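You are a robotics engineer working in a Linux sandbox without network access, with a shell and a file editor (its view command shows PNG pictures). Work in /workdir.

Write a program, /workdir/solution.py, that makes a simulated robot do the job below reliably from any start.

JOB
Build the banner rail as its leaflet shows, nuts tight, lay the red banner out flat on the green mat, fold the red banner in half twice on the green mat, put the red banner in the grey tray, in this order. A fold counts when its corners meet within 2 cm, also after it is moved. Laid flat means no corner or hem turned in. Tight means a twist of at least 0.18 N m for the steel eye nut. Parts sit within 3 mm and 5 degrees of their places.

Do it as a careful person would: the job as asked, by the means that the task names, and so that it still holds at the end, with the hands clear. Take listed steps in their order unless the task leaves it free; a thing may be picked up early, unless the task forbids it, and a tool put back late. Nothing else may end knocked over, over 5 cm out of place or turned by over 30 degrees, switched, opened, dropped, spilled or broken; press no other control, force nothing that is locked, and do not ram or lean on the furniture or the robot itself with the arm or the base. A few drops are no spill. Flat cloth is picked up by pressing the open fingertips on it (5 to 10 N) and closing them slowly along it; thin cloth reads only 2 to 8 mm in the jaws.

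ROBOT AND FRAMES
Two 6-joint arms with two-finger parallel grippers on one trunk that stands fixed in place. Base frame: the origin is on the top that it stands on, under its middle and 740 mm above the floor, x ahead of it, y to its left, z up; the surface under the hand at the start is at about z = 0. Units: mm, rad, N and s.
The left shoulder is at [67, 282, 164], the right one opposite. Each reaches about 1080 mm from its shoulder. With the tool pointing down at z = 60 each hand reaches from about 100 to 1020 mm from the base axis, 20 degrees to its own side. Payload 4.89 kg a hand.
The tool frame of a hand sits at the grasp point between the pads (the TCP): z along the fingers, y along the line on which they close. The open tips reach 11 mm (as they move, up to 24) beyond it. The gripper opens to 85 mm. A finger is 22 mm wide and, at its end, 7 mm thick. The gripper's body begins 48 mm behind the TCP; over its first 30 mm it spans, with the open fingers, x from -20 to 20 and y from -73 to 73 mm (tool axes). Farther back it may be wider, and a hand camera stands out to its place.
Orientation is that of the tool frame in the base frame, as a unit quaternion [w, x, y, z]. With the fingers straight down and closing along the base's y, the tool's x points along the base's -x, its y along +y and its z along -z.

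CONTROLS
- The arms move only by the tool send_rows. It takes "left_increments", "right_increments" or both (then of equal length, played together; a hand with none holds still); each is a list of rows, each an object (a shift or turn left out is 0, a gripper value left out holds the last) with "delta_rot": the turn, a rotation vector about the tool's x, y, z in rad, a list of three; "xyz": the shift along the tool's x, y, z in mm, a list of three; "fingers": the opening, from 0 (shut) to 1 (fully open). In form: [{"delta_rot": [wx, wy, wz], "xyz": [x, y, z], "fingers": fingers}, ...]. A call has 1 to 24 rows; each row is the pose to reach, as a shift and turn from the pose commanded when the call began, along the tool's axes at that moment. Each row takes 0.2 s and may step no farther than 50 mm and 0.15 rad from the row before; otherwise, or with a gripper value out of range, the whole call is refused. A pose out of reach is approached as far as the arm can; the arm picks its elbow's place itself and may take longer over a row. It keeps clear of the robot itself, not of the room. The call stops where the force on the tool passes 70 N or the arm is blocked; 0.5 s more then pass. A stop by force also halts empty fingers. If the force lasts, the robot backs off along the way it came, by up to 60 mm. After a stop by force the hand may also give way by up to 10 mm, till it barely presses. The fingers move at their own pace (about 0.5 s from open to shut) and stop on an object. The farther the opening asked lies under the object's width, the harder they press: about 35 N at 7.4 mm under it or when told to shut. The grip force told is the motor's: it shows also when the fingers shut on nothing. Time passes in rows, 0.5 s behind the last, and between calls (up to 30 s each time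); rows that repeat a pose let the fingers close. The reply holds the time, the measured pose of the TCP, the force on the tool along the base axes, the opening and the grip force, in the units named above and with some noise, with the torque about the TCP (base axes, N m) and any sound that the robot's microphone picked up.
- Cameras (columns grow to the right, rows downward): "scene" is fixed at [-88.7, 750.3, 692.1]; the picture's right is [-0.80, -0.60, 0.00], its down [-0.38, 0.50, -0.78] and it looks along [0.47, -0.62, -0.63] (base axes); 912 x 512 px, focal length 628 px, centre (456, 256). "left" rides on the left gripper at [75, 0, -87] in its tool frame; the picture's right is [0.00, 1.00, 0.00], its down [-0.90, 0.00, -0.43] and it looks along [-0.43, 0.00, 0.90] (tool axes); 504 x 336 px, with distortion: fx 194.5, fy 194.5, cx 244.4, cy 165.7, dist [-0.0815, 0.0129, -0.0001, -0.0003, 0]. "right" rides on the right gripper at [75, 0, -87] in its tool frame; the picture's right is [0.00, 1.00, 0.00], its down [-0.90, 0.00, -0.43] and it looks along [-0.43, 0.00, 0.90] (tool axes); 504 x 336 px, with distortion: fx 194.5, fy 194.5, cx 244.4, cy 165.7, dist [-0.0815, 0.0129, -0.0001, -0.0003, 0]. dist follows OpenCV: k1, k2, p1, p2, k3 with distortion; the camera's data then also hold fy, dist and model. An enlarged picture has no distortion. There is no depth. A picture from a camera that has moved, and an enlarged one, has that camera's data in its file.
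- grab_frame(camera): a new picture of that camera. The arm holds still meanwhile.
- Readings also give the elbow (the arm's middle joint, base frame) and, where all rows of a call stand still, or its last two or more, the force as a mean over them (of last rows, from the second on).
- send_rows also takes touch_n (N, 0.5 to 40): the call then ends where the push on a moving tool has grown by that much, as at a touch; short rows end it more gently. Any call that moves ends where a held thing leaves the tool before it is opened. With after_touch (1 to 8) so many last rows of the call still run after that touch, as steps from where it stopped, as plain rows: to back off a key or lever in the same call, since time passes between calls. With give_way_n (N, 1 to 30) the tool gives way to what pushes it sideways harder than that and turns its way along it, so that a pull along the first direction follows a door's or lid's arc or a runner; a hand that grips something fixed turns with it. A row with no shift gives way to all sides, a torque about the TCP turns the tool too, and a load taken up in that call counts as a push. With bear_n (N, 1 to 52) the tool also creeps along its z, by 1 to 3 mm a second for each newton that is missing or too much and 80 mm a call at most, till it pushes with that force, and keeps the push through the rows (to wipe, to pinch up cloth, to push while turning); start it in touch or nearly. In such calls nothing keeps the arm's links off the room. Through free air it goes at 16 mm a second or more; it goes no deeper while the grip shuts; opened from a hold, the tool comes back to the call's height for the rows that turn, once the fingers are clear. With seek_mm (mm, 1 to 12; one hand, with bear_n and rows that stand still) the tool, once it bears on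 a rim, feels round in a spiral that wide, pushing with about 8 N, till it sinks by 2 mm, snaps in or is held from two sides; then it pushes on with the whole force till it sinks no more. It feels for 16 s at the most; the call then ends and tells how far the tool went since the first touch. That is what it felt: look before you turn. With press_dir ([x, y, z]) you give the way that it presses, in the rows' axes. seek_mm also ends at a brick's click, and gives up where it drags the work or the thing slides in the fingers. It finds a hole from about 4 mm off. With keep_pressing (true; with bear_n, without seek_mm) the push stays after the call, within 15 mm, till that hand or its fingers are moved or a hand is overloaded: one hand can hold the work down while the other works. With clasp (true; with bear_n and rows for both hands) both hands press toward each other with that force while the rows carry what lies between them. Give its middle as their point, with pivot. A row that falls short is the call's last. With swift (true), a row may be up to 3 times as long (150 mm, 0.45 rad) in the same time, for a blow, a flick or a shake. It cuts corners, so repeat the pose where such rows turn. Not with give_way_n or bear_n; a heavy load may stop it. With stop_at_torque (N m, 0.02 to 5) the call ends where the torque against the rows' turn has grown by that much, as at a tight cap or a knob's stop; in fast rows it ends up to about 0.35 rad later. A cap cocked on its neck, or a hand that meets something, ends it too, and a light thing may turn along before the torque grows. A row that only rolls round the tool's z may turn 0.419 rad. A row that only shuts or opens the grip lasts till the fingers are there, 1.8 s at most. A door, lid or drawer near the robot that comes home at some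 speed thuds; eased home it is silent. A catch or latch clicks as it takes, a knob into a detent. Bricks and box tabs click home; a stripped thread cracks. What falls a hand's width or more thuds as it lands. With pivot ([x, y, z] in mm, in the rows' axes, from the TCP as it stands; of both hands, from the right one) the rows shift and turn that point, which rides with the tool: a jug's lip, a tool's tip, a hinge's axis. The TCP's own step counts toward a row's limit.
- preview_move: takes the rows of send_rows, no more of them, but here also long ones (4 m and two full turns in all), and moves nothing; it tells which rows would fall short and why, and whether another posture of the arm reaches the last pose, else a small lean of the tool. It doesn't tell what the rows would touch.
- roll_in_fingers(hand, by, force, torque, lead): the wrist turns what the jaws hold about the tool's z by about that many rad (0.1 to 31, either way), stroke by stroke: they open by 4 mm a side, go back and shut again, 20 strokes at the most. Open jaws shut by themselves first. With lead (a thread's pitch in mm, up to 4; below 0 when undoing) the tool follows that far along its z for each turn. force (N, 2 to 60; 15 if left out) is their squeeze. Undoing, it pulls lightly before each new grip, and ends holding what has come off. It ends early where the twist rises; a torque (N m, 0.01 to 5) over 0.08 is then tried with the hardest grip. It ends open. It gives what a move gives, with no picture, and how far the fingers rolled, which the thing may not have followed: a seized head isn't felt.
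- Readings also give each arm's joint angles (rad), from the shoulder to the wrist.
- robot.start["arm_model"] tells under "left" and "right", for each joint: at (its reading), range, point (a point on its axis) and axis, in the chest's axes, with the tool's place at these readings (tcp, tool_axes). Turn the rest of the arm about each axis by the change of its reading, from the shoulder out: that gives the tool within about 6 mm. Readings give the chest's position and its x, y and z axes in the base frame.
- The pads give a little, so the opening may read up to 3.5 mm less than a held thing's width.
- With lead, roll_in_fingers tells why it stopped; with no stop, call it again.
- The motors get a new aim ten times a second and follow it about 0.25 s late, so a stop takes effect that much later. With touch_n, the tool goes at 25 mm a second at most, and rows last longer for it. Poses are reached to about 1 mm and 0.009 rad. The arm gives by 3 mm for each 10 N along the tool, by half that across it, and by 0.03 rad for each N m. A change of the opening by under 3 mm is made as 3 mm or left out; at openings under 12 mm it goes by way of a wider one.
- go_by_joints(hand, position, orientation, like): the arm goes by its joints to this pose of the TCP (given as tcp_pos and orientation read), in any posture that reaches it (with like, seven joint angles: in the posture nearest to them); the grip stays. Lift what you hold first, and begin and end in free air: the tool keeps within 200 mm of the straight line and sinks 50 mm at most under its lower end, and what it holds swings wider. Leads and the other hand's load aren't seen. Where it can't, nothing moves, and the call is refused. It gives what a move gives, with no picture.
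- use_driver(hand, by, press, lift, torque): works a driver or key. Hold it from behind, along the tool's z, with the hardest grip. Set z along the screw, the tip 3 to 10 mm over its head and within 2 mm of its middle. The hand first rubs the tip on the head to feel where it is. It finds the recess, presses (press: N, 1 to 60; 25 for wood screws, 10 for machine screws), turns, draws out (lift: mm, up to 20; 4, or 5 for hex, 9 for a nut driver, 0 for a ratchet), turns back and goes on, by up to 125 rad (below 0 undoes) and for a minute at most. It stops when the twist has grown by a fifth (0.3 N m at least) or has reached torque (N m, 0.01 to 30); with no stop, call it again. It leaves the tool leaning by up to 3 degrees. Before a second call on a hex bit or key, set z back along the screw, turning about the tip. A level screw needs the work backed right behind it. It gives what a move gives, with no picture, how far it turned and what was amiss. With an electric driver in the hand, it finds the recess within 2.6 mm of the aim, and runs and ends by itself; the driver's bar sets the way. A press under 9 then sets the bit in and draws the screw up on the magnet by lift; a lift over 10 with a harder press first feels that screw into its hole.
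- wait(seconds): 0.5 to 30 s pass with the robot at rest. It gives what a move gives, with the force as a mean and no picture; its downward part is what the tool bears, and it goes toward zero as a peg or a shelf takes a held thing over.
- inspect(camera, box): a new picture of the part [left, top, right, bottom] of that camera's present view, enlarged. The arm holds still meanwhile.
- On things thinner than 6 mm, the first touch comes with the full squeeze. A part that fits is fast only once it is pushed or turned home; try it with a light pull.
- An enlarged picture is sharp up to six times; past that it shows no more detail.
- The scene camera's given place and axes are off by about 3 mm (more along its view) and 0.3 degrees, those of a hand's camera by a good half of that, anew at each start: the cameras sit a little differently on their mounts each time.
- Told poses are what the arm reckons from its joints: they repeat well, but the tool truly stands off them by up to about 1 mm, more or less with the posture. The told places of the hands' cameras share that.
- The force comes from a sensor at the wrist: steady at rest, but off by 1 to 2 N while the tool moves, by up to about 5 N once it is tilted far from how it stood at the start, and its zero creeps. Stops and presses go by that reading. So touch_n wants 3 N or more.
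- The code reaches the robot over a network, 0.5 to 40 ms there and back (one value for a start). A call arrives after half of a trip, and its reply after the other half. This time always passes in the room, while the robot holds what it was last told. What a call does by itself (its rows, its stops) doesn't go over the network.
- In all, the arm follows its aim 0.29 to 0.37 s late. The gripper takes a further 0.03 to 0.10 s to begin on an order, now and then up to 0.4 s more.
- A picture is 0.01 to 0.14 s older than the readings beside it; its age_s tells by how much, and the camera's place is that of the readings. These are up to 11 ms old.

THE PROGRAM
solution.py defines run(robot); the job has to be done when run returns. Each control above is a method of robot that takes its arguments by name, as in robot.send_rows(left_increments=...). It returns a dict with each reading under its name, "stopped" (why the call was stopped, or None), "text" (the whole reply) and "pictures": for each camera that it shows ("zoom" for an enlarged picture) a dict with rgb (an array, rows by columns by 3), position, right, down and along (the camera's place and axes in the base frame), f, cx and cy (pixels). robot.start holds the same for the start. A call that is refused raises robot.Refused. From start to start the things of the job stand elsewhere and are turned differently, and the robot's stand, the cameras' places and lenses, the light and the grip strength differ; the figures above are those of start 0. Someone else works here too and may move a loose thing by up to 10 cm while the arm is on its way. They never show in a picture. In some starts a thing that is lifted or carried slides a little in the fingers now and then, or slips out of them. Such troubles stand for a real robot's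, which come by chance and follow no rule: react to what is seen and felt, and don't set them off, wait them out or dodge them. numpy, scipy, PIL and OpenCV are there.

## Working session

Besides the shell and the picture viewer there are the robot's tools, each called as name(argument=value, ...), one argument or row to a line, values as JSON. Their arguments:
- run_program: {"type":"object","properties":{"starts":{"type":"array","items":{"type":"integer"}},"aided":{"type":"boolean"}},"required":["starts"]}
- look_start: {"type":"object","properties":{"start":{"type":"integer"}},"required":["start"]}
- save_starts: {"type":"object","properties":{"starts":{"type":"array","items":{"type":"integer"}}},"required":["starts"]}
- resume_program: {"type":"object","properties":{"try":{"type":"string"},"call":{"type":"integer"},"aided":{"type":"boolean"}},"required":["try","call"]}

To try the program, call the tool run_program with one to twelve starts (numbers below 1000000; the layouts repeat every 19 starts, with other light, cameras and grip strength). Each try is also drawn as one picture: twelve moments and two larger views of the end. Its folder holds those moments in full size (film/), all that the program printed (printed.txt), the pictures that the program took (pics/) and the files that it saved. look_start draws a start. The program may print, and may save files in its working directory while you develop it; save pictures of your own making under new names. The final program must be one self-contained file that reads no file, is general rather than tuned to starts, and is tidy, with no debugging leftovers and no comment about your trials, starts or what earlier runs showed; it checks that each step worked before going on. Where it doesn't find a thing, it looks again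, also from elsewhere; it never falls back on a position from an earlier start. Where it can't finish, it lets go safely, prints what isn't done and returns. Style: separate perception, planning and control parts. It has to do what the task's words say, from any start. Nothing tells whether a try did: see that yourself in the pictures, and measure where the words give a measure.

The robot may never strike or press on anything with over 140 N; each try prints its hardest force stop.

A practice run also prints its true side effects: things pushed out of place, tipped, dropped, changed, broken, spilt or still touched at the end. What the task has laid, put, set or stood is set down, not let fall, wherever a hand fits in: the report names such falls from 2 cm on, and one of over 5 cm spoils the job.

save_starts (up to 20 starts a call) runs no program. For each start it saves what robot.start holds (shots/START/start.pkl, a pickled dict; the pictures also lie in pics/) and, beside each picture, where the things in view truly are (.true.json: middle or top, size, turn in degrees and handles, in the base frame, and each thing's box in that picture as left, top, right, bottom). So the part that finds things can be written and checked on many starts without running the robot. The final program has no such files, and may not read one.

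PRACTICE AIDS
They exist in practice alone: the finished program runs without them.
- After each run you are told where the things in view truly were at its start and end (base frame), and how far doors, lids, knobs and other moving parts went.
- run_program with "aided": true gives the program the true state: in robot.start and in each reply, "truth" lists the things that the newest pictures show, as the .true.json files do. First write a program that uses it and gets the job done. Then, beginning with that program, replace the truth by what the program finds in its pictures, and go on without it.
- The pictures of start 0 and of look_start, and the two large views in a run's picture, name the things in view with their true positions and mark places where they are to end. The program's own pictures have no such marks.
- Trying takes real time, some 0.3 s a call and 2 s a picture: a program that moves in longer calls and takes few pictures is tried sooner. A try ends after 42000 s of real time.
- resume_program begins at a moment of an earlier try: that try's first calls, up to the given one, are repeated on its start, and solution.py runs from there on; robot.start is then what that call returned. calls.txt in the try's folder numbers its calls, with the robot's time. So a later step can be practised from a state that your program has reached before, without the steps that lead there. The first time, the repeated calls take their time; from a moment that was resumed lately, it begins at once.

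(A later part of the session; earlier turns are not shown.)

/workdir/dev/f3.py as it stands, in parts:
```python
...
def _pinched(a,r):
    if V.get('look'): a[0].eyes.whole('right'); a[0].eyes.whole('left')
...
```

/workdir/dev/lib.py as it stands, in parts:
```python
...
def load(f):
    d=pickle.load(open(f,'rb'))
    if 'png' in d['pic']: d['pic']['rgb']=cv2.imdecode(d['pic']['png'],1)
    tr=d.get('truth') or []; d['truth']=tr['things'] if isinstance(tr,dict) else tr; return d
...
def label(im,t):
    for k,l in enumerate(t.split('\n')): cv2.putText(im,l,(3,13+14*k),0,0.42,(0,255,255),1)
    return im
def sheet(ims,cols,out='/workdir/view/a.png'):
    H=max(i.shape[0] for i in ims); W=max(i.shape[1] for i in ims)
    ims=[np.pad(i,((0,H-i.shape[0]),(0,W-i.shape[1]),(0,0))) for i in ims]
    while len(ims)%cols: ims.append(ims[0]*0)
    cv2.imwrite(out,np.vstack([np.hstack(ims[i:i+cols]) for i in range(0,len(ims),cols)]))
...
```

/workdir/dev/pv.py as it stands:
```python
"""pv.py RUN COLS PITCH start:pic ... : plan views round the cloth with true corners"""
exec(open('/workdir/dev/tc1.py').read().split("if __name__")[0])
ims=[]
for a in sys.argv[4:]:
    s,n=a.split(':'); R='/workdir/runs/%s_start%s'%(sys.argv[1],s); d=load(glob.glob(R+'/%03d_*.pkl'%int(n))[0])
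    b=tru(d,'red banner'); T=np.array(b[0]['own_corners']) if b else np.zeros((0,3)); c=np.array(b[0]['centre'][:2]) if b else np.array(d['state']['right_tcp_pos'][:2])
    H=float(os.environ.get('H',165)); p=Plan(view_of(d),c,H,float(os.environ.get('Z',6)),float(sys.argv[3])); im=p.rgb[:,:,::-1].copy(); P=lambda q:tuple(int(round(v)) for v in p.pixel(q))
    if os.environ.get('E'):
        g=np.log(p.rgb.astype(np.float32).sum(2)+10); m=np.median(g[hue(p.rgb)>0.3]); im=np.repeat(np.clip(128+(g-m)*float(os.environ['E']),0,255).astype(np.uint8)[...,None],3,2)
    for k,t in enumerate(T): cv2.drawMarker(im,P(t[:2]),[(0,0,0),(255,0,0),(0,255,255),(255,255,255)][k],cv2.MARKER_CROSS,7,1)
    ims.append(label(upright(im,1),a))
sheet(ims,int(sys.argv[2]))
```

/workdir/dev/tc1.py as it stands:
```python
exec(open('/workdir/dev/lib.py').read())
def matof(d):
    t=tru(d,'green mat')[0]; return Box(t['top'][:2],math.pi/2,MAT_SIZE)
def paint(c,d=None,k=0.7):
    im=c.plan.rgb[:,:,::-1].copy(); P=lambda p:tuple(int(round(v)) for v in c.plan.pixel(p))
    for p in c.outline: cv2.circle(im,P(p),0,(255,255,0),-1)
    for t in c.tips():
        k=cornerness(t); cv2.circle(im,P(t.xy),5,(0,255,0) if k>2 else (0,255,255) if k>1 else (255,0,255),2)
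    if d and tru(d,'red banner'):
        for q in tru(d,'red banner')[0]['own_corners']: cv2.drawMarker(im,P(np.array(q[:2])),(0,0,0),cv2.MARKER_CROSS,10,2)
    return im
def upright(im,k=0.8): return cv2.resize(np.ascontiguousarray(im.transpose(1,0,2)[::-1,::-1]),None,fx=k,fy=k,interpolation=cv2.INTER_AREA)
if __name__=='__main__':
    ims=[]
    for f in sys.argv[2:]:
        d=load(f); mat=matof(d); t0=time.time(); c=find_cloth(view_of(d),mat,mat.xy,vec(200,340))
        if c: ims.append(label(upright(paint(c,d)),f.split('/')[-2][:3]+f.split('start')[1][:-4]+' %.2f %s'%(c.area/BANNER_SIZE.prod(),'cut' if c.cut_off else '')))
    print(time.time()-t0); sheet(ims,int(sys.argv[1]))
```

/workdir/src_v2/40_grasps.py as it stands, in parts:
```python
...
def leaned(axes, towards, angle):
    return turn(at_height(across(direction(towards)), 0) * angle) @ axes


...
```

```bash
cd /workdir && for s in 31 51 70 89 55 50 69 88 36 74 93; do echo "== $s $(grep -o 'VAR.*' runs/030_start$s/log.txt)"; sed -n '/= HAL/,/STEP survey/p' runs/030_start$s/log.txt | grep -E "e far|= pinch|press<|rise<|C pinched|carry<|C laid" | sed -E 's/F\([^)]*\) T[^ ]+ j[^ ]+ //g; s/\.[0-9]([,)])/\1/g; s/ open.*//; s/ in-?[0-9]+ yaw[-0-9.]+//g; s/^[0-9]+ [0-9.]+ //' | grep -v "^press" | cut -c1-110; done
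```

```text
== 31 VAR0:sk0/o3/w76/56,10
   e far (-4,-4,2) near (-4,0,2) Bmid (378,-186,4) Tmid (374,-188,6)
   = pinch [l (374,6)] [r (375,-164)]
rise<pinch  l(374,12,56) w6.0 r(374,-169,56) w12.7 
   C pinched True (485,-179,4) (280,-188,4) (274,-188,6) (478,-184,6)
carry<drape  l(360,-112,32) w4.8 r(369,-289,36) w12.7 
   C laid (499,-297,4) (479,-309,4) (471,-313,4) (484,-305,9)
== 51 VAR5:sk20/o3/w66/80,14
   e far (-14,10,11) near (-3,-2,2) Bmid (336,-191,4) Tmid (327,-187,10)
   = pinch [l (338,1)] [r (337,-173)]
rise<pinch  l(338,6,55) w3.6 r(337,-178,57) w4.3 
   C pinched True (447,-188,4) (231,-188,4) (239,-194,6) (425,-181,15)
carry<drape  l(312,-114,32) w4.0 r(325,-292,41) w4.3 
   C laid (443,-305,5) (433,-314,4) (404,-324,4) (419,-302,18)
== 70 VAR6:sk35/o7/w76/40,0
   e far (-8,-2,1) near (-8,1,1) Bmid (346,-192,4) Tmid (338,-193,5)
   = pinch [l (349,-1)] [r (351,-176)]
rise<pinch  l(349,3,55) w6.0 r(351,-181,57) w3.6 
   C pinched True (465,-185,4) (239,-185,4) (236,-186,6) (430,-195,5)
carry<drape  l(314,-115,32) w6.0 r(325,-295,39) w3.9 
   C laid (450,-307,5) (447,-303,4) (430,-309,4) (412,-317,7)
== 89 VAR7:sk50/o3/w76/56,10
   e far (-3,1,2) near (1,-3,1) Bmid (348,-187,4) Tmid (347,-188,5)
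   = pinch [l (355,6)] [r (353,-168)]
rise<pinch  l(355,12,56) w5.9 r(352,-173,57) w4.3 
   C pinched True (458,-186,4) (258,-191,4) (258,-193,5) (450,-186,6)
carry<drape  l(317,-110,31) w5.9 r(328,-290,37) w4.3 
   C laid (452,-303,4) (432,-315,4) (425,-318,4) (435,-308,9)
== 55 VAR9:sk20/o7/w76/40,0
   e far (0,-3,4) near (-3,-2,2) Bmid (384,-138,4) Tmid (382,-140,7)
   = pinch [l (387,44)] [r (389,-121)]
rise<pinch  l(387,49,55) w5.9 r(389,-126,57) w5.5 
   C pinched True (485,-138,4) (289,-140,4) (290,-142,5) (487,-139,8)
carry<drape  l(361,-66,32) w4.7 r(367,-240,35) w6.6 
   C laid (487,-250,6) (488,-250,5) (474,-258,4) (481,-256,11)
== 50 VAR1:sk20/o7/w76/56,0
   e far (-8,3,12) near (-3,-4,2) Bmid (388,-190,4) Tmid (383,-190,11)
   = pinch [l (385,0)] [r (392,-174)]
rise<pinch  l(384,5,55) w3.5 r(393,-178,57) w12.2 
   C pinched True (500,-183,4) (276,-183,4) (281,-189,6) (488,-181,16)
carry<drape  l(363,-114,32) w3.5 r(371,-296,35) w12.2 
   C laid (535,-222,8) (454,-223,4) (496,-294,4) (478,-298,16)
== 69 VAR2:sk35/o3/w66/80,14
   e far (-3,-1,1) near (-3,0,2) Bmid (393,-189,4) Tmid (390,-189,5)
   = pinch [l (394,1)] [r (395,-170)]
rise<pinch  l(395,6,55) w7.1 r(396,-175,55) w11.1 
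   C pinched True (507,-187,4) (277,-181,4) (292,-188,7) (499,-188,6)
carry<drape  l(362,-113,31) w7.1 r(370,-292,35) w11.1 
   C laid (571,-146,8) (478,-252,4) (488,-300,4) (483,-303,4)
== 88 VAR3:sk50/o7/w76/40,0
   e far (-3,1,2) near (0,-1,2) Bmid (398,-187,4) Tmid (397,-187,6)
   = pinch [l (407,12)] [r (406,-164)]
rise<pinch  l(406,18,55) w4.2 r(407,-168,56) w11.0 
   C pinched True (508,-186,4) (291,-178,4) (296,-181,6) (504,-185,6)
carry<drape  l(365,-108,31) w4.2 r(373,-292,34) w11.0 
   C laid (561,-210,9) (448,-223,4) (491,-306,4) (487,-305,6)
== 36 VAR8:sk0/o3/w66/80,14
   e far (-17,10,14) near (-6,-4,2) Bmid (379,-139,4) Tmid (367,-136,12)
   = pinch [l (377,55)] [r (379,-122)]
rise<pinch  l(377,60,54) w3.5 r(378,-126,57) w4.0 
   C pinched True (489,-136,4) (268,-134,4) (290,-149,6) (465,-128,18)
carry<drape  l(365,-63,31) w3.5 r(371,-246,36) w4.0 
   C laid (503,-257,6) (499,-251,4) (434,-279,4) (473,-252,20)
== 74 VAR10:sk35/o3/w76/56,10
   e far (-5,0,2) near (-4,-2,2) Bmid (396,-139,4) Tmid (391,-140,6)
   = pinch [l (402,53)] [r (401,-119)]
rise<pinch  l(403,58,55) w7.3 r(402,-122,56) w11.9 
   C pinched True (508,-138,4) (289,-131,4) (289,-134,6) (503,-137,6)
carry<drape  l(368,-62,31) w7.3 r(373,-241,34) w12.2 
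   C laid (545,-176,2) (539,-196,4) (494,-251,4) (491,-247,6)
== 93 VAR11:sk50/o7/w66/56,0
   e far (-10,5,12) near (-3,-3,2) Bmid (402,-137,4) Tmid (395,-136,11)
   = pinch [l (399,58)] [r (406,-117)]
rise<pinch  l(399,62,55) w7.5 r(406,-122,55) w12.9 
   C pinched True (521,-130,4) (284,-126,4) (294,-134,6) (506,-127,15)
carry<drape  l(361,-59,32) w7.5 r(368,-242,35) w12.9 
   C laid (535,-142,9) (441,-181,4) (486,-246,4) (480,-247,16)
```

```bash
cd /workdir && cat dev/pk.py; ls runs/030_start74 runs/030_start88 | tr '\n' ' '; python dev/pk.py 4 0.6 $(for s in 74 88 69 55; do ls runs/030_start$s/*_pinched.pkl | head -2; done) $(for s in 74 88 69 55; do ls runs/030_start$s/*survey.pkl | tail -4 | head -1; done)
```

```text
import sys,cv2,numpy as np,glob,os,pickle
def sheet(files,cols=3,scale=1.0,out='/workdir/view/a.png'):
    ims=[]
    for f in files:
        if f.endswith('.pkl'):
            d=pickle.load(open(f,'rb')); im=(cv2.imdecode(d['pic']['png'],1) if 'png' in d['pic'] else d['pic']['rgb'])[:,:,::-1].copy()
        else: im=cv2.imread(f)
        im=cv2.resize(im,(int(504*scale),int(504*scale*im.shape[0]/im.shape[1])),interpolation=cv2.INTER_AREA if scale<=1 else cv2.INTER_CUBIC)
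        tag=[p for p in f.split('/') if 'start' in p]
        cv2.putText(im,(tag[0].split('start')[1] if tag else '')+' '+os.path.basename(f)[:-4],(4,14),0,0.45,(0,255,255),1)
        ims.append(im)
    H=max(i.shape[0] for i in ims)
    ims=[np.pad(i,((0,H-i.shape[0]),(0,0),(0,0))) for i in ims]
    while len(ims)%cols: ims.append(ims[0]*0)
    cv2.imwrite(out,np.vstack([np.hstack(ims[i:i+cols]) for i in range(0,len(ims),cols)]))
if __name__=='__main__':
    sheet(sys.argv[3:],int(sys.argv[1]),float(sys.argv[2]))
runs/030_start74: 001___init__.pkl 002___init__.pkl 003_go.pkl 004_survey.pkl 005_expect_unmoved.pkl 006_look_from_left.pkl 007_expect_unmoved.pkl 008_look_from_left.pkl 009_expect_unmoved.pkl 010_survey.pkl 011_expect_unmoved.pkl 012_survey.pkl 013_closeup.pkl 014_closeup.pkl 015_expect_unmoved.pkl 016__pinched.pkl 017__pinched.pkl 018_survey.pkl 019_closeup.pkl 020_closeup.pkl 021_survey.pkl 022_find_tray.pkl 023_expect_unmoved.pkl 024__pinched.pkl 025__pinched.pkl 026_stow.pkl 027_survey.pkl 028_closeup.pkl 029_closeup.pkl 030_survey.pkl calls.txt film film.png log.txt pics printed.txt solution.py  runs/030_start88: 001___init__.pkl 002___init__.pkl 003_go.pkl 004_survey.pkl 005_expect_unmoved.pkl 006_look_from_left.pkl 007_expect_unmoved.pkl 008_look_from_left.pkl 009_expect_unmoved.pkl 010_survey.pkl 011_expect_unmoved.pkl 012_survey.pkl 013_expect_unmoved.pkl 014_survey.pkl 015_closeup.pkl 016_closeup.pkl 017_expect_unmoved.pkl 018__pinched.pkl 019__pinched.pkl 020_survey.pkl 021_closeup.pkl 022_closeup.pkl 023_survey.pkl 024_find_tray.pkl 025_expect_unmoved.pkl 026__pinched.pkl 027__pinched.pkl 028_stow.pkl 029_survey.pkl 030_closeup.pkl 031_closeup.pkl 032_survey.pkl calls.txt film film.png log.txt pics printed.txt solution.py 
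```

View /workdir/view/a.png

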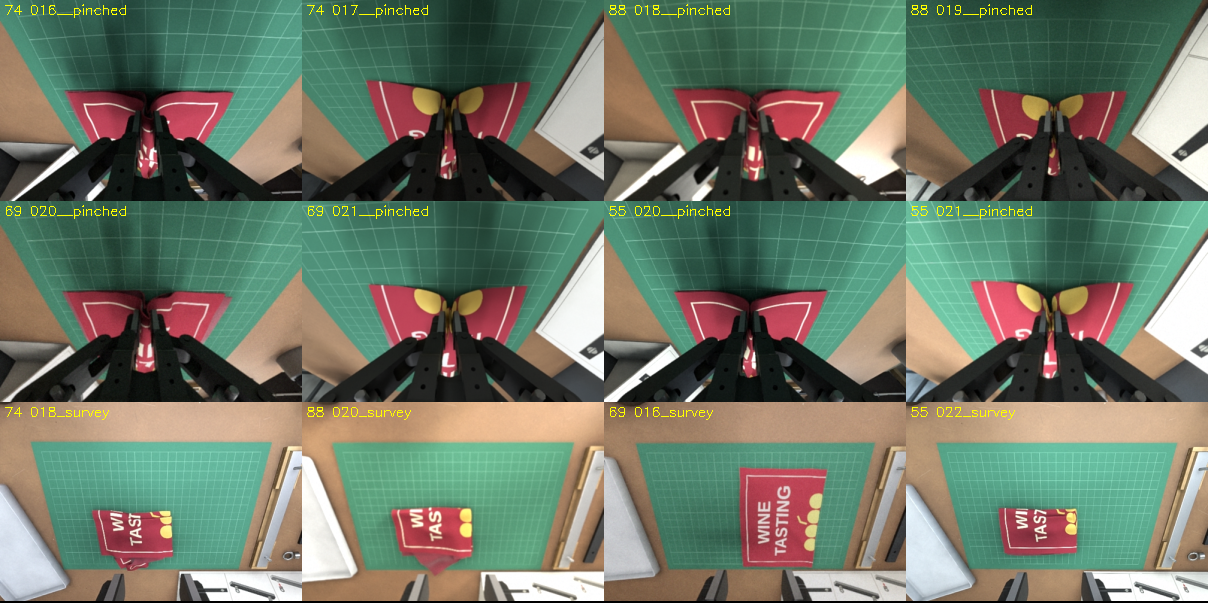

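```bash
cd /workdir && for s in 55 89 31 70 51; do echo "== $s"; sed -n '/= HAL/,$p' runs/030_start$s/log.txt | grep -E "= sheet|C survey|C tray|C pinched|rise<pinch|C laid" | sed -E 's/F\([^)]*\) T[^ ]+ j[^ ]+ //g; s/\.[0-9]([,)])/\1/g' | cut -c1-170 | tail -10 | head -8; done; H=135 python dev/pv.py 030 4 0.9 $(for s in 55 89 31 70; do n=$(ls runs/030_start$s/*survey.pkl | tail -4 | head -1 | xargs basename | cut -c1-3); echo $s:$n; done) $(for s in 55 89 31 70; do n=$(ls runs/030_start$s/*survey.pkl | tail -2 | head -1 | xargs basename | cut -c1-3); echo $s:$n; done)
```

```text
== 55
   C survey (487,-250,7) (489,-249,5) (475,-257,4) (481,-256,11) open 0.25 top 32.0
   = sheet sides (223,130,213,141) gaps (2,2,3,5) dents (3,1,6,2) skew 3 (482,-36) (352,-45) (351,-258) (493,-259)
   C survey (487,-250,7) (489,-249,5) (475,-257,4) (481,-256,11) open 0.25 top 32.0
   = sheet sides (223,131,212,141) gaps (3,3,3,4) dents (3,2,6,3) skew 4 (482,-35) (352,-46) (351,-259) (493,-259)
97 148.3 rise<pinch  r(387,-153,55) w3.1 
   C pinched True (512,-222,7) (513,-221,5) (501,-232,4) (498,-229,11) open 0.23 top 56.0
   C laid (515,-419,8) (518,-415,6) (529,-418,5) (519,-432,13) open 0.24 top 47.0
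   C tray (515,-419,8) (518,-415,6) (529,-418,5) (519,-431,13) open 0.25 top 43.0
== 89
   C survey (429,-316,7) (414,-323,4) (407,-325,4) (401,-321,10) open 0.28 top 27.0
   = sheet sides (219,139,221,157) gaps (1,2,2,10) dents (2,1,3,4) skew 5 (443,-106) (304,-91) (277,-311) (434,-325)
   C survey (452,-312,7) (438,-320,4) (431,-324,4) (426,-320,10) open 0.28 top 26.0
   = sheet sides (218,139,221,157) gaps (1,2,2,11) dents (2,1,3,2) skew 4 (444,-103) (305,-103) (301,-324) (458,-321)
98 151.1 rise<pinch  r(355,-214,56) w3.6 
   C pinched True (457,-311,7) (442,-320,4) (436,-323,4) (433,-319,10) open 0.22 top 63.0
   C laid (407,-512,8) (418,-521,7) (419,-514,5) (411,-528,10) open 0.23 top 48.0
   C tray (407,-510,8) (418,-519,7) (418,-513,5) (411,-527,10) open 0.25 top 39.0
== 31
   C survey (431,-328,4) (407,-336,5) (401,-339,4) (416,-333,9) open 0.28 top 33.0
   = sheet sides (230,140,213,153) gaps (2,2,0,16) dents (3,2,3,3) skew 11 (448,-110) (308,-110) (276,-320) (429,-340)
   C survey (447,-327,4) (424,-338,5) (418,-341,4) (434,-333,8) open 0.27 top 33.0
   = sheet sides (229,140,214,153) gaps (2,2,0,16) dents (4,2,4,4) skew 11 (447,-109) (307,-118) (292,-332) (446,-338)
106 163.8 rise<pinch  r(352,-228,58) w10.4 
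   C pinched True (457,-334,4) (428,-342,4) (421,-345,4) (442,-338,7) open 0.25 top 56.0
   C laid (486,-483,8) (502,-497,7) (503,-499,5) (482,-502,10) open 0.25 top 40.0
   C tray (487,-483,8) (502,-497,7) (503,-499,5) (479,-506,11) open 0.26 top 40.0
== 70
   C survey (450,-307,5) (448,-303,4) (430,-309,4) (413,-318,7) open 0.27 top 33.0
   = sheet sides (231,132,217,159) gaps (11,3,1,3) dents (2,1,6,7) skew 4 (441,-91) (309,-102) (298,-319) (457,-322)
   C survey (481,-298,5) (477,-294,4) (461,-303,4) (445,-314,7) open 0.28 top 33.0
   = sheet sides (233,130,219,166) gaps (15,3,3,2) dents (2,1,6,8) skew 9 (439,-84) (312,-115) (323,-333) (489,-313)
91 142.3 rise<pinch  r(354,-222,58) w3.9 
   C pinched True (485,-296,5) (483,-293,4) (468,-301,4) (444,-313,7) open 0.23 top 60.0
   C laid (422,-501,8) (420,-502,6) (426,-503,5) (424,-546,11) open 0.23 top 54.0
   C tray (422,-504,8) (420,-505,6) (426,-506,5) (419,-546,10) open 0.26 top 36.0
== 51
   C survey (428,-305,5) (418,-313,4) (386,-325,4) (405,-300,18) open 0.27 top 36.0
   = sheet sides (240,148,214,138) gaps (2,6,0,18) dents (1,4,19,10) skew 10 (424,-89) (276,-100) (289,-315) (427,-328)
   C survey (455,-301,5) (447,-310,4) (417,-326,4) (431,-298,18) open 0.27 top 35.0
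   = sheet sides (235,148,216,139) gaps (3,20,0,17) dents (2,5,19,9) skew 6 (424,-88) (279,-118) (319,-330) (458,-321)
126 194.1 rise<pinch  r(374,-209,52) w4.7 
   C pinched True (471,-296,6) (460,-306,4) (424,-321,4) (445,-293,18) open 0.2 top 71.0
   C laid (417,-539,6) (428,-555,6) (427,-567,5) (409,-565,20) open 0.21 top 59.0
   C tray (404,-583,6) (417,-599,6) (416,-610,5) (399,-609,20) open 0.21 top 75.0
```

View /workdir/view/a.png

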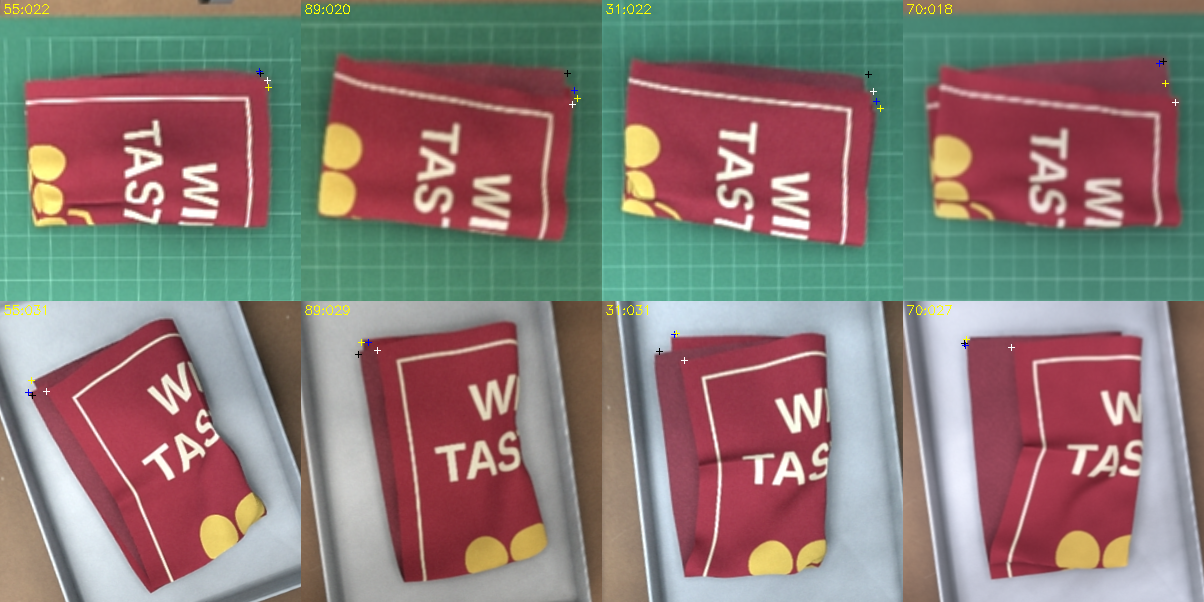

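```bash
cd /workdir && python -c "import mujoco" 2>&1 | tail -1; nproc; python - <<'EOF'
exec(open('/workdir/dev/lib.py').read())
ims=[]
for s in (55,89,70,51,36,31,74,88,69,50):
    f=sorted(glob.glob('/workdir/runs/030_start%d/*_pinched.pkl'%s))[0]; d=load(f); im=d['pic']['rgb'][:,:,::-1]
    c=im[140:300,205:285].astype(np.float32); c=np.clip(255*(c/255)**0.6,0,255).astype(np.uint8)
    ims.append(label(cv2.resize(c,None,fx=3,fy=3,interpolation=cv2.INTER_CUBIC),'%d w%.1f'%(s,d['state']['right_width'])))
sheet(ims,5)
EOF
```

```text
2
```

View /workdir/view/a.png

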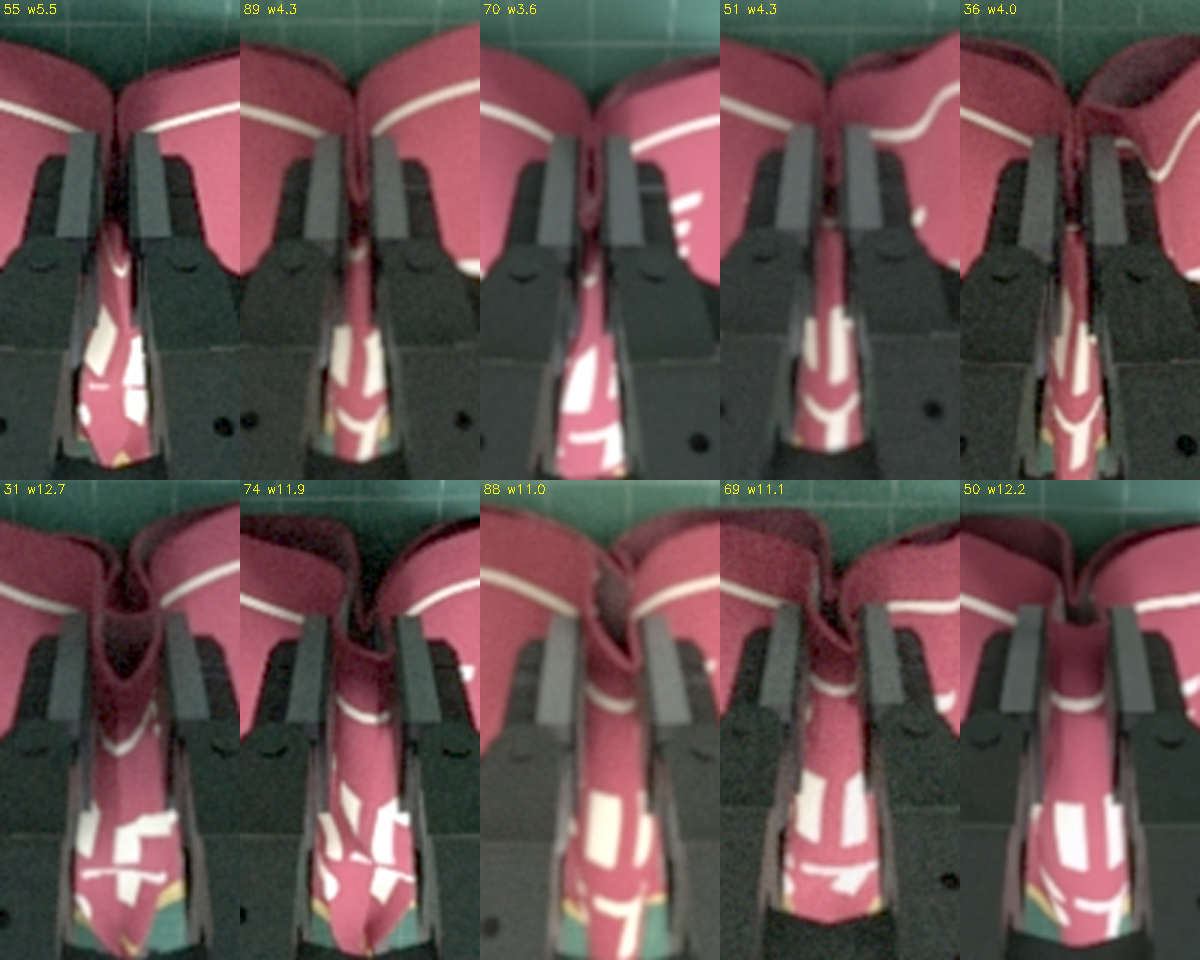

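```bash
cd /workdir
python - <<'EOF'
exec(open('/workdir/dev/lib.py').read())
ims=[]
for s in (55,70,89,31,51,69):
    f=sorted(glob.glob('/workdir/runs/030_start%d/*_pinched.pkl'%s))[2]; d=load(f); im=d['pic']['rgb'][:,:,::-1]
    c=im[40:260,130:360].astype(np.float32); c=np.clip(255*(c/255)**0.7,0,255).astype(np.uint8)
    ims.append(label(cv2.resize(c,None,fx=1.7,fy=1.7,interpolation=cv2.INTER_CUBIC),'%d w%.1f'%(s,d['state']['right_width'])))
sheet(ims,3)
EOF
sed -n 55,62p runs/030_start88/calls.txt | cut -c1-160; grep -E "^5[5-9] |^6[0-1] |mat \[" runs/030_start88/log.txt | cut -c1-200; cat dev/glib.py dev/g2.py dev/bg.sh
```

```text
55 86.7 s send_rows
56 87.6 s send_rows
57 89.4 s send_rows
58 91.5 s send_rows
59 92.9 s send_rows
60 92.9 s inspect
61 94.7 s send_rows
62 94.7 s inspect
mat [box (374.0,-147.0) 90.0 (560.0,340.0)] tray [box (403.4,-576.9) 4.0 (322.0,222.0)]
55 86.7 carry<drape  l(531.6,5.3,46.8) F(0.4,1.3,-0.8) T-0.02 j0.27 w2.3 r(268.0,5.3,48.2) F(-1.4,0.8,1.9) T0.14 j1.09 w2.3 
56 87.6 carry<drape  l(535.4,26.3,30.9) F(0.2,1.3,-0.5) T-0.02 j0.22 w2.3 r(272.3,27.5,32.2) F(-0.1,0.8,1.7) T0.03 j1.11 w2.3 
57 89.4 draw_off<drape  l(535.3,61.5,97.1) F(0.1,1.8,-0.8) T0.02 j0.14 w18.2 r(272.6,61.6,98.0) F(-1.2,1.3,0.9) T0.09 j1.12 w18.2 
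58 91.5 look_over<survey  l(403.9,293.7,279.0) F(-0.4,-0.2,0.3) T0.01 j-0.03 w44.5 r(315.2,-336.6,253.5) F(0.0,0.9,0.0) T0.00 j-0.18 w44.5 
59 92.9 look_over<survey  l(404.2,293.8,278.8) F(-0.2,0.2,0.3) T0.01 j-0.03 w44.5 r(354.5,-146.4,369.8) F(-0.5,0.9,0.2) T-0.01 j0.41 w44.5 
60   pic 014_survey
61 94.7 closeup<go  r(548.3,-161.9,173.2) F(-0.5,0.0,0.6) T0.00 j0.24 w44.5 
def banner():
    for t in TRUTH.get('now', []):
        if t['name']=='red banner': return t
def corners(): return np.array(banner()['own_corners'],float)
def logc(tag):
    t=banner()
    if t: log('   C',tag,*[f1(c).replace('.0','') for c in t['own_corners']],'open',t['lies_open'],'top',t['top_z'])
def setup(robot):
    arms=Arms(robot); eyes=Eyes(arms); scene=Scene()
    eyes.whole('right')
    t=[t for t in TRUTH['now'] if t['name']=='green mat'][0]
    scene.mat=mat=Box(t['top'][:2],math.pi/2,MAT_SIZE)
    scene.leaflet=arms.leaflet=find_leaflet(eyes.whole('right'),mat)
    scene.rail=Box(on_mat(mat,0,335),0,RAIL_SIZE)
    return arms,eyes,scene,Fingers(arms,eyes,scene)
def lower(fingers,ps,force,extra=0):
    arms=fingers.arms
    arms.follow([{p.hand:(arms.position(p.hand)-21*UP,) for p in ps}],step=20)
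    fingers.press_and_stroke(ps,force,5.0,False,extra); logc('opened')
    arms.follow([{p.hand:(arms.position(p.hand)+50*UP,) for p in ps}],step=30)
_ps=Fingers.press_and_stroke
def _w(self,p,force,gap,closing,extra=0.0):
    _ps(self,p,force,gap,closing,extra)
    if closing: logc('closed')
Fingers.press_and_stroke=_w
def go(robot):
    arms,eyes,scene,fingers=setup(robot); mat=scene.mat; folder=Folder(arms,eyes,scene,fingers)
    fingers.expect_unmoved=lambda *a:None
    sh=Sheet(fingers.survey(),mat); logc('s0')
    folder.first_fold(sh); sh=Sheet(fingers.survey(),mat); logc('FOLD1')
    fl,nl,nr,fr=sh.corners
    for force in (20,13,7,4):
        ps=folder.pinches([(fl+nl)/2,(fr+nr)/2],(20,22),(-0.2,-0.2),56)
        fingers.pinch(ps,sh.cloth,10,force); logc('lifted %d'%force); lower(fingers,ps,force)
    sh=Sheet(fingers.survey(),mat); logc('s1')
LIMIT[0]=1000
run=guarded(go)
#!/bin/sh
cd /workdir; cat src/*.py dev/hooks.py dev/glib.py dev/$1.py > solution.py; python -m py_compile solution.py
```

View /workdir/view/a.png

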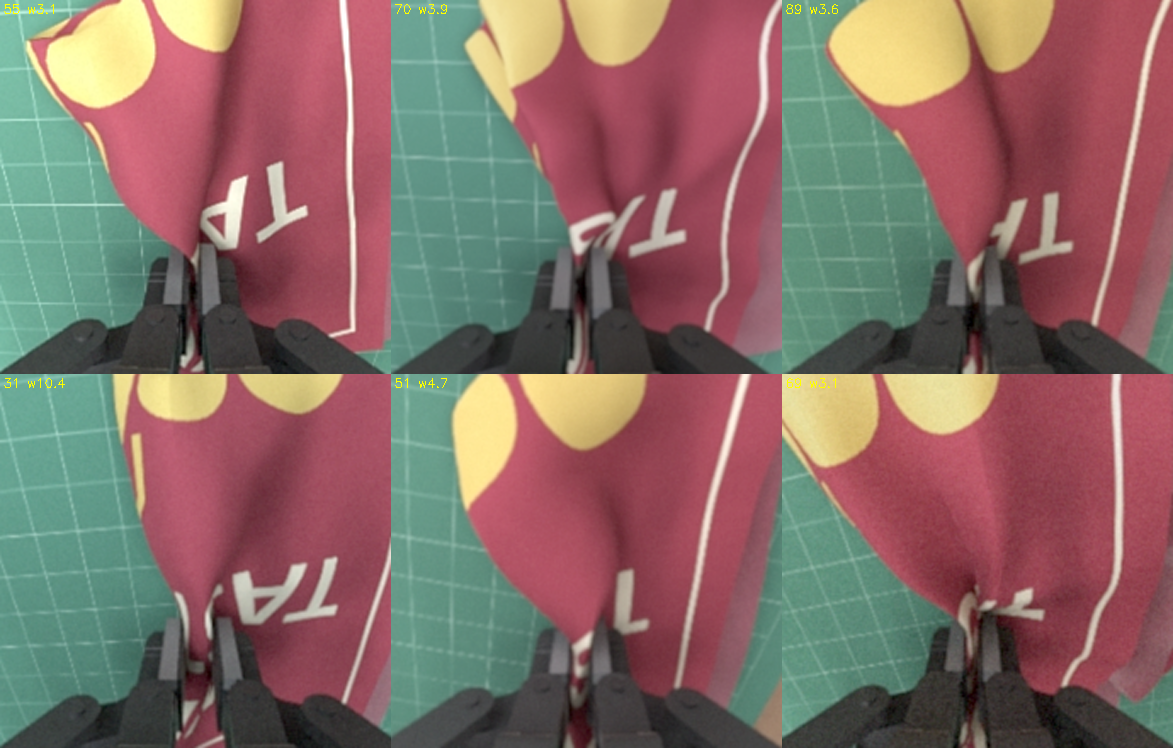

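```bash
cd /workdir; ls; wc -l src/*.py dev/*.py
```

```text
__pycache__
dev
pics
runs
shots
solution.py
src
src_v2
start0
view
   121 src/10_geometry.py
   232 src/20_vision.py
    98 src/22_shapes.py
   141 src/24_find.py
   221 src/30_banner.py
   119 src/40_grasps.py
   230 src/45_pinches.py
   135 src/50_arms.py
   101 src/52_eyes.py
   420 src/60_rail.py
   499 src/70_cloth.py
    32 src/80_run.py
    23 dev/an1.py
    15 dev/an10.py
    13 dev/an11.py
    16 dev/an2.py
    14 dev/an3.py
    10 dev/an4.py
    19 dev/an5.py
    18 dev/an6.py
    19 dev/an7.py
    15 dev/an8.py
    19 dev/an9.py
    53 dev/base0.py
    12 dev/c1.py
    20 dev/c2.py
    30 dev/c3.py
    15 dev/c4.py
    15 dev/c5.py
    56 dev/cl.py
    13 dev/cu.py
    35 dev/devlib.py
    34 dev/e2.py
   118 dev/e3.py
    26 dev/e4.py
    50 dev/e5.py
    76 dev/e6.py
    14 dev/e7.py
    17 dev/e8.py
    34 dev/e9.py
    65 dev/f1.py
    63 dev/f2.py
    62 dev/f3.py
    31 dev/g1.py
    22 dev/g2.py
    15 dev/glib.py
    73 dev/hooks.py
    17 dev/hp.py
    31 dev/lib.py
    79 dev/mock.py
    17 dev/pk.py
    12 dev/pv.py
     9 dev/r1.py
    15 dev/r2.py
    15 dev/sc.py
    15 dev/sheet.py
    13 dev/st.py
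    12 dev/sv.py
    12 dev/sv2.py
    18 dev/t1.py
    22 dev/t2.py
    11 dev/t3.py
    10 dev/t4.py
    14 dev/t5.py
     6 dev/t6.py
    20 dev/t7.py
    13 dev/t8.py
    30 dev/t9.py
    18 dev/tc1.py
     8 dev/tm.py
    11 dev/tr.py
    16 dev/tt1.py
    10 dev/tt2.py
     4 dev/v1.py
     8 dev/v2.py
  3945 total
```

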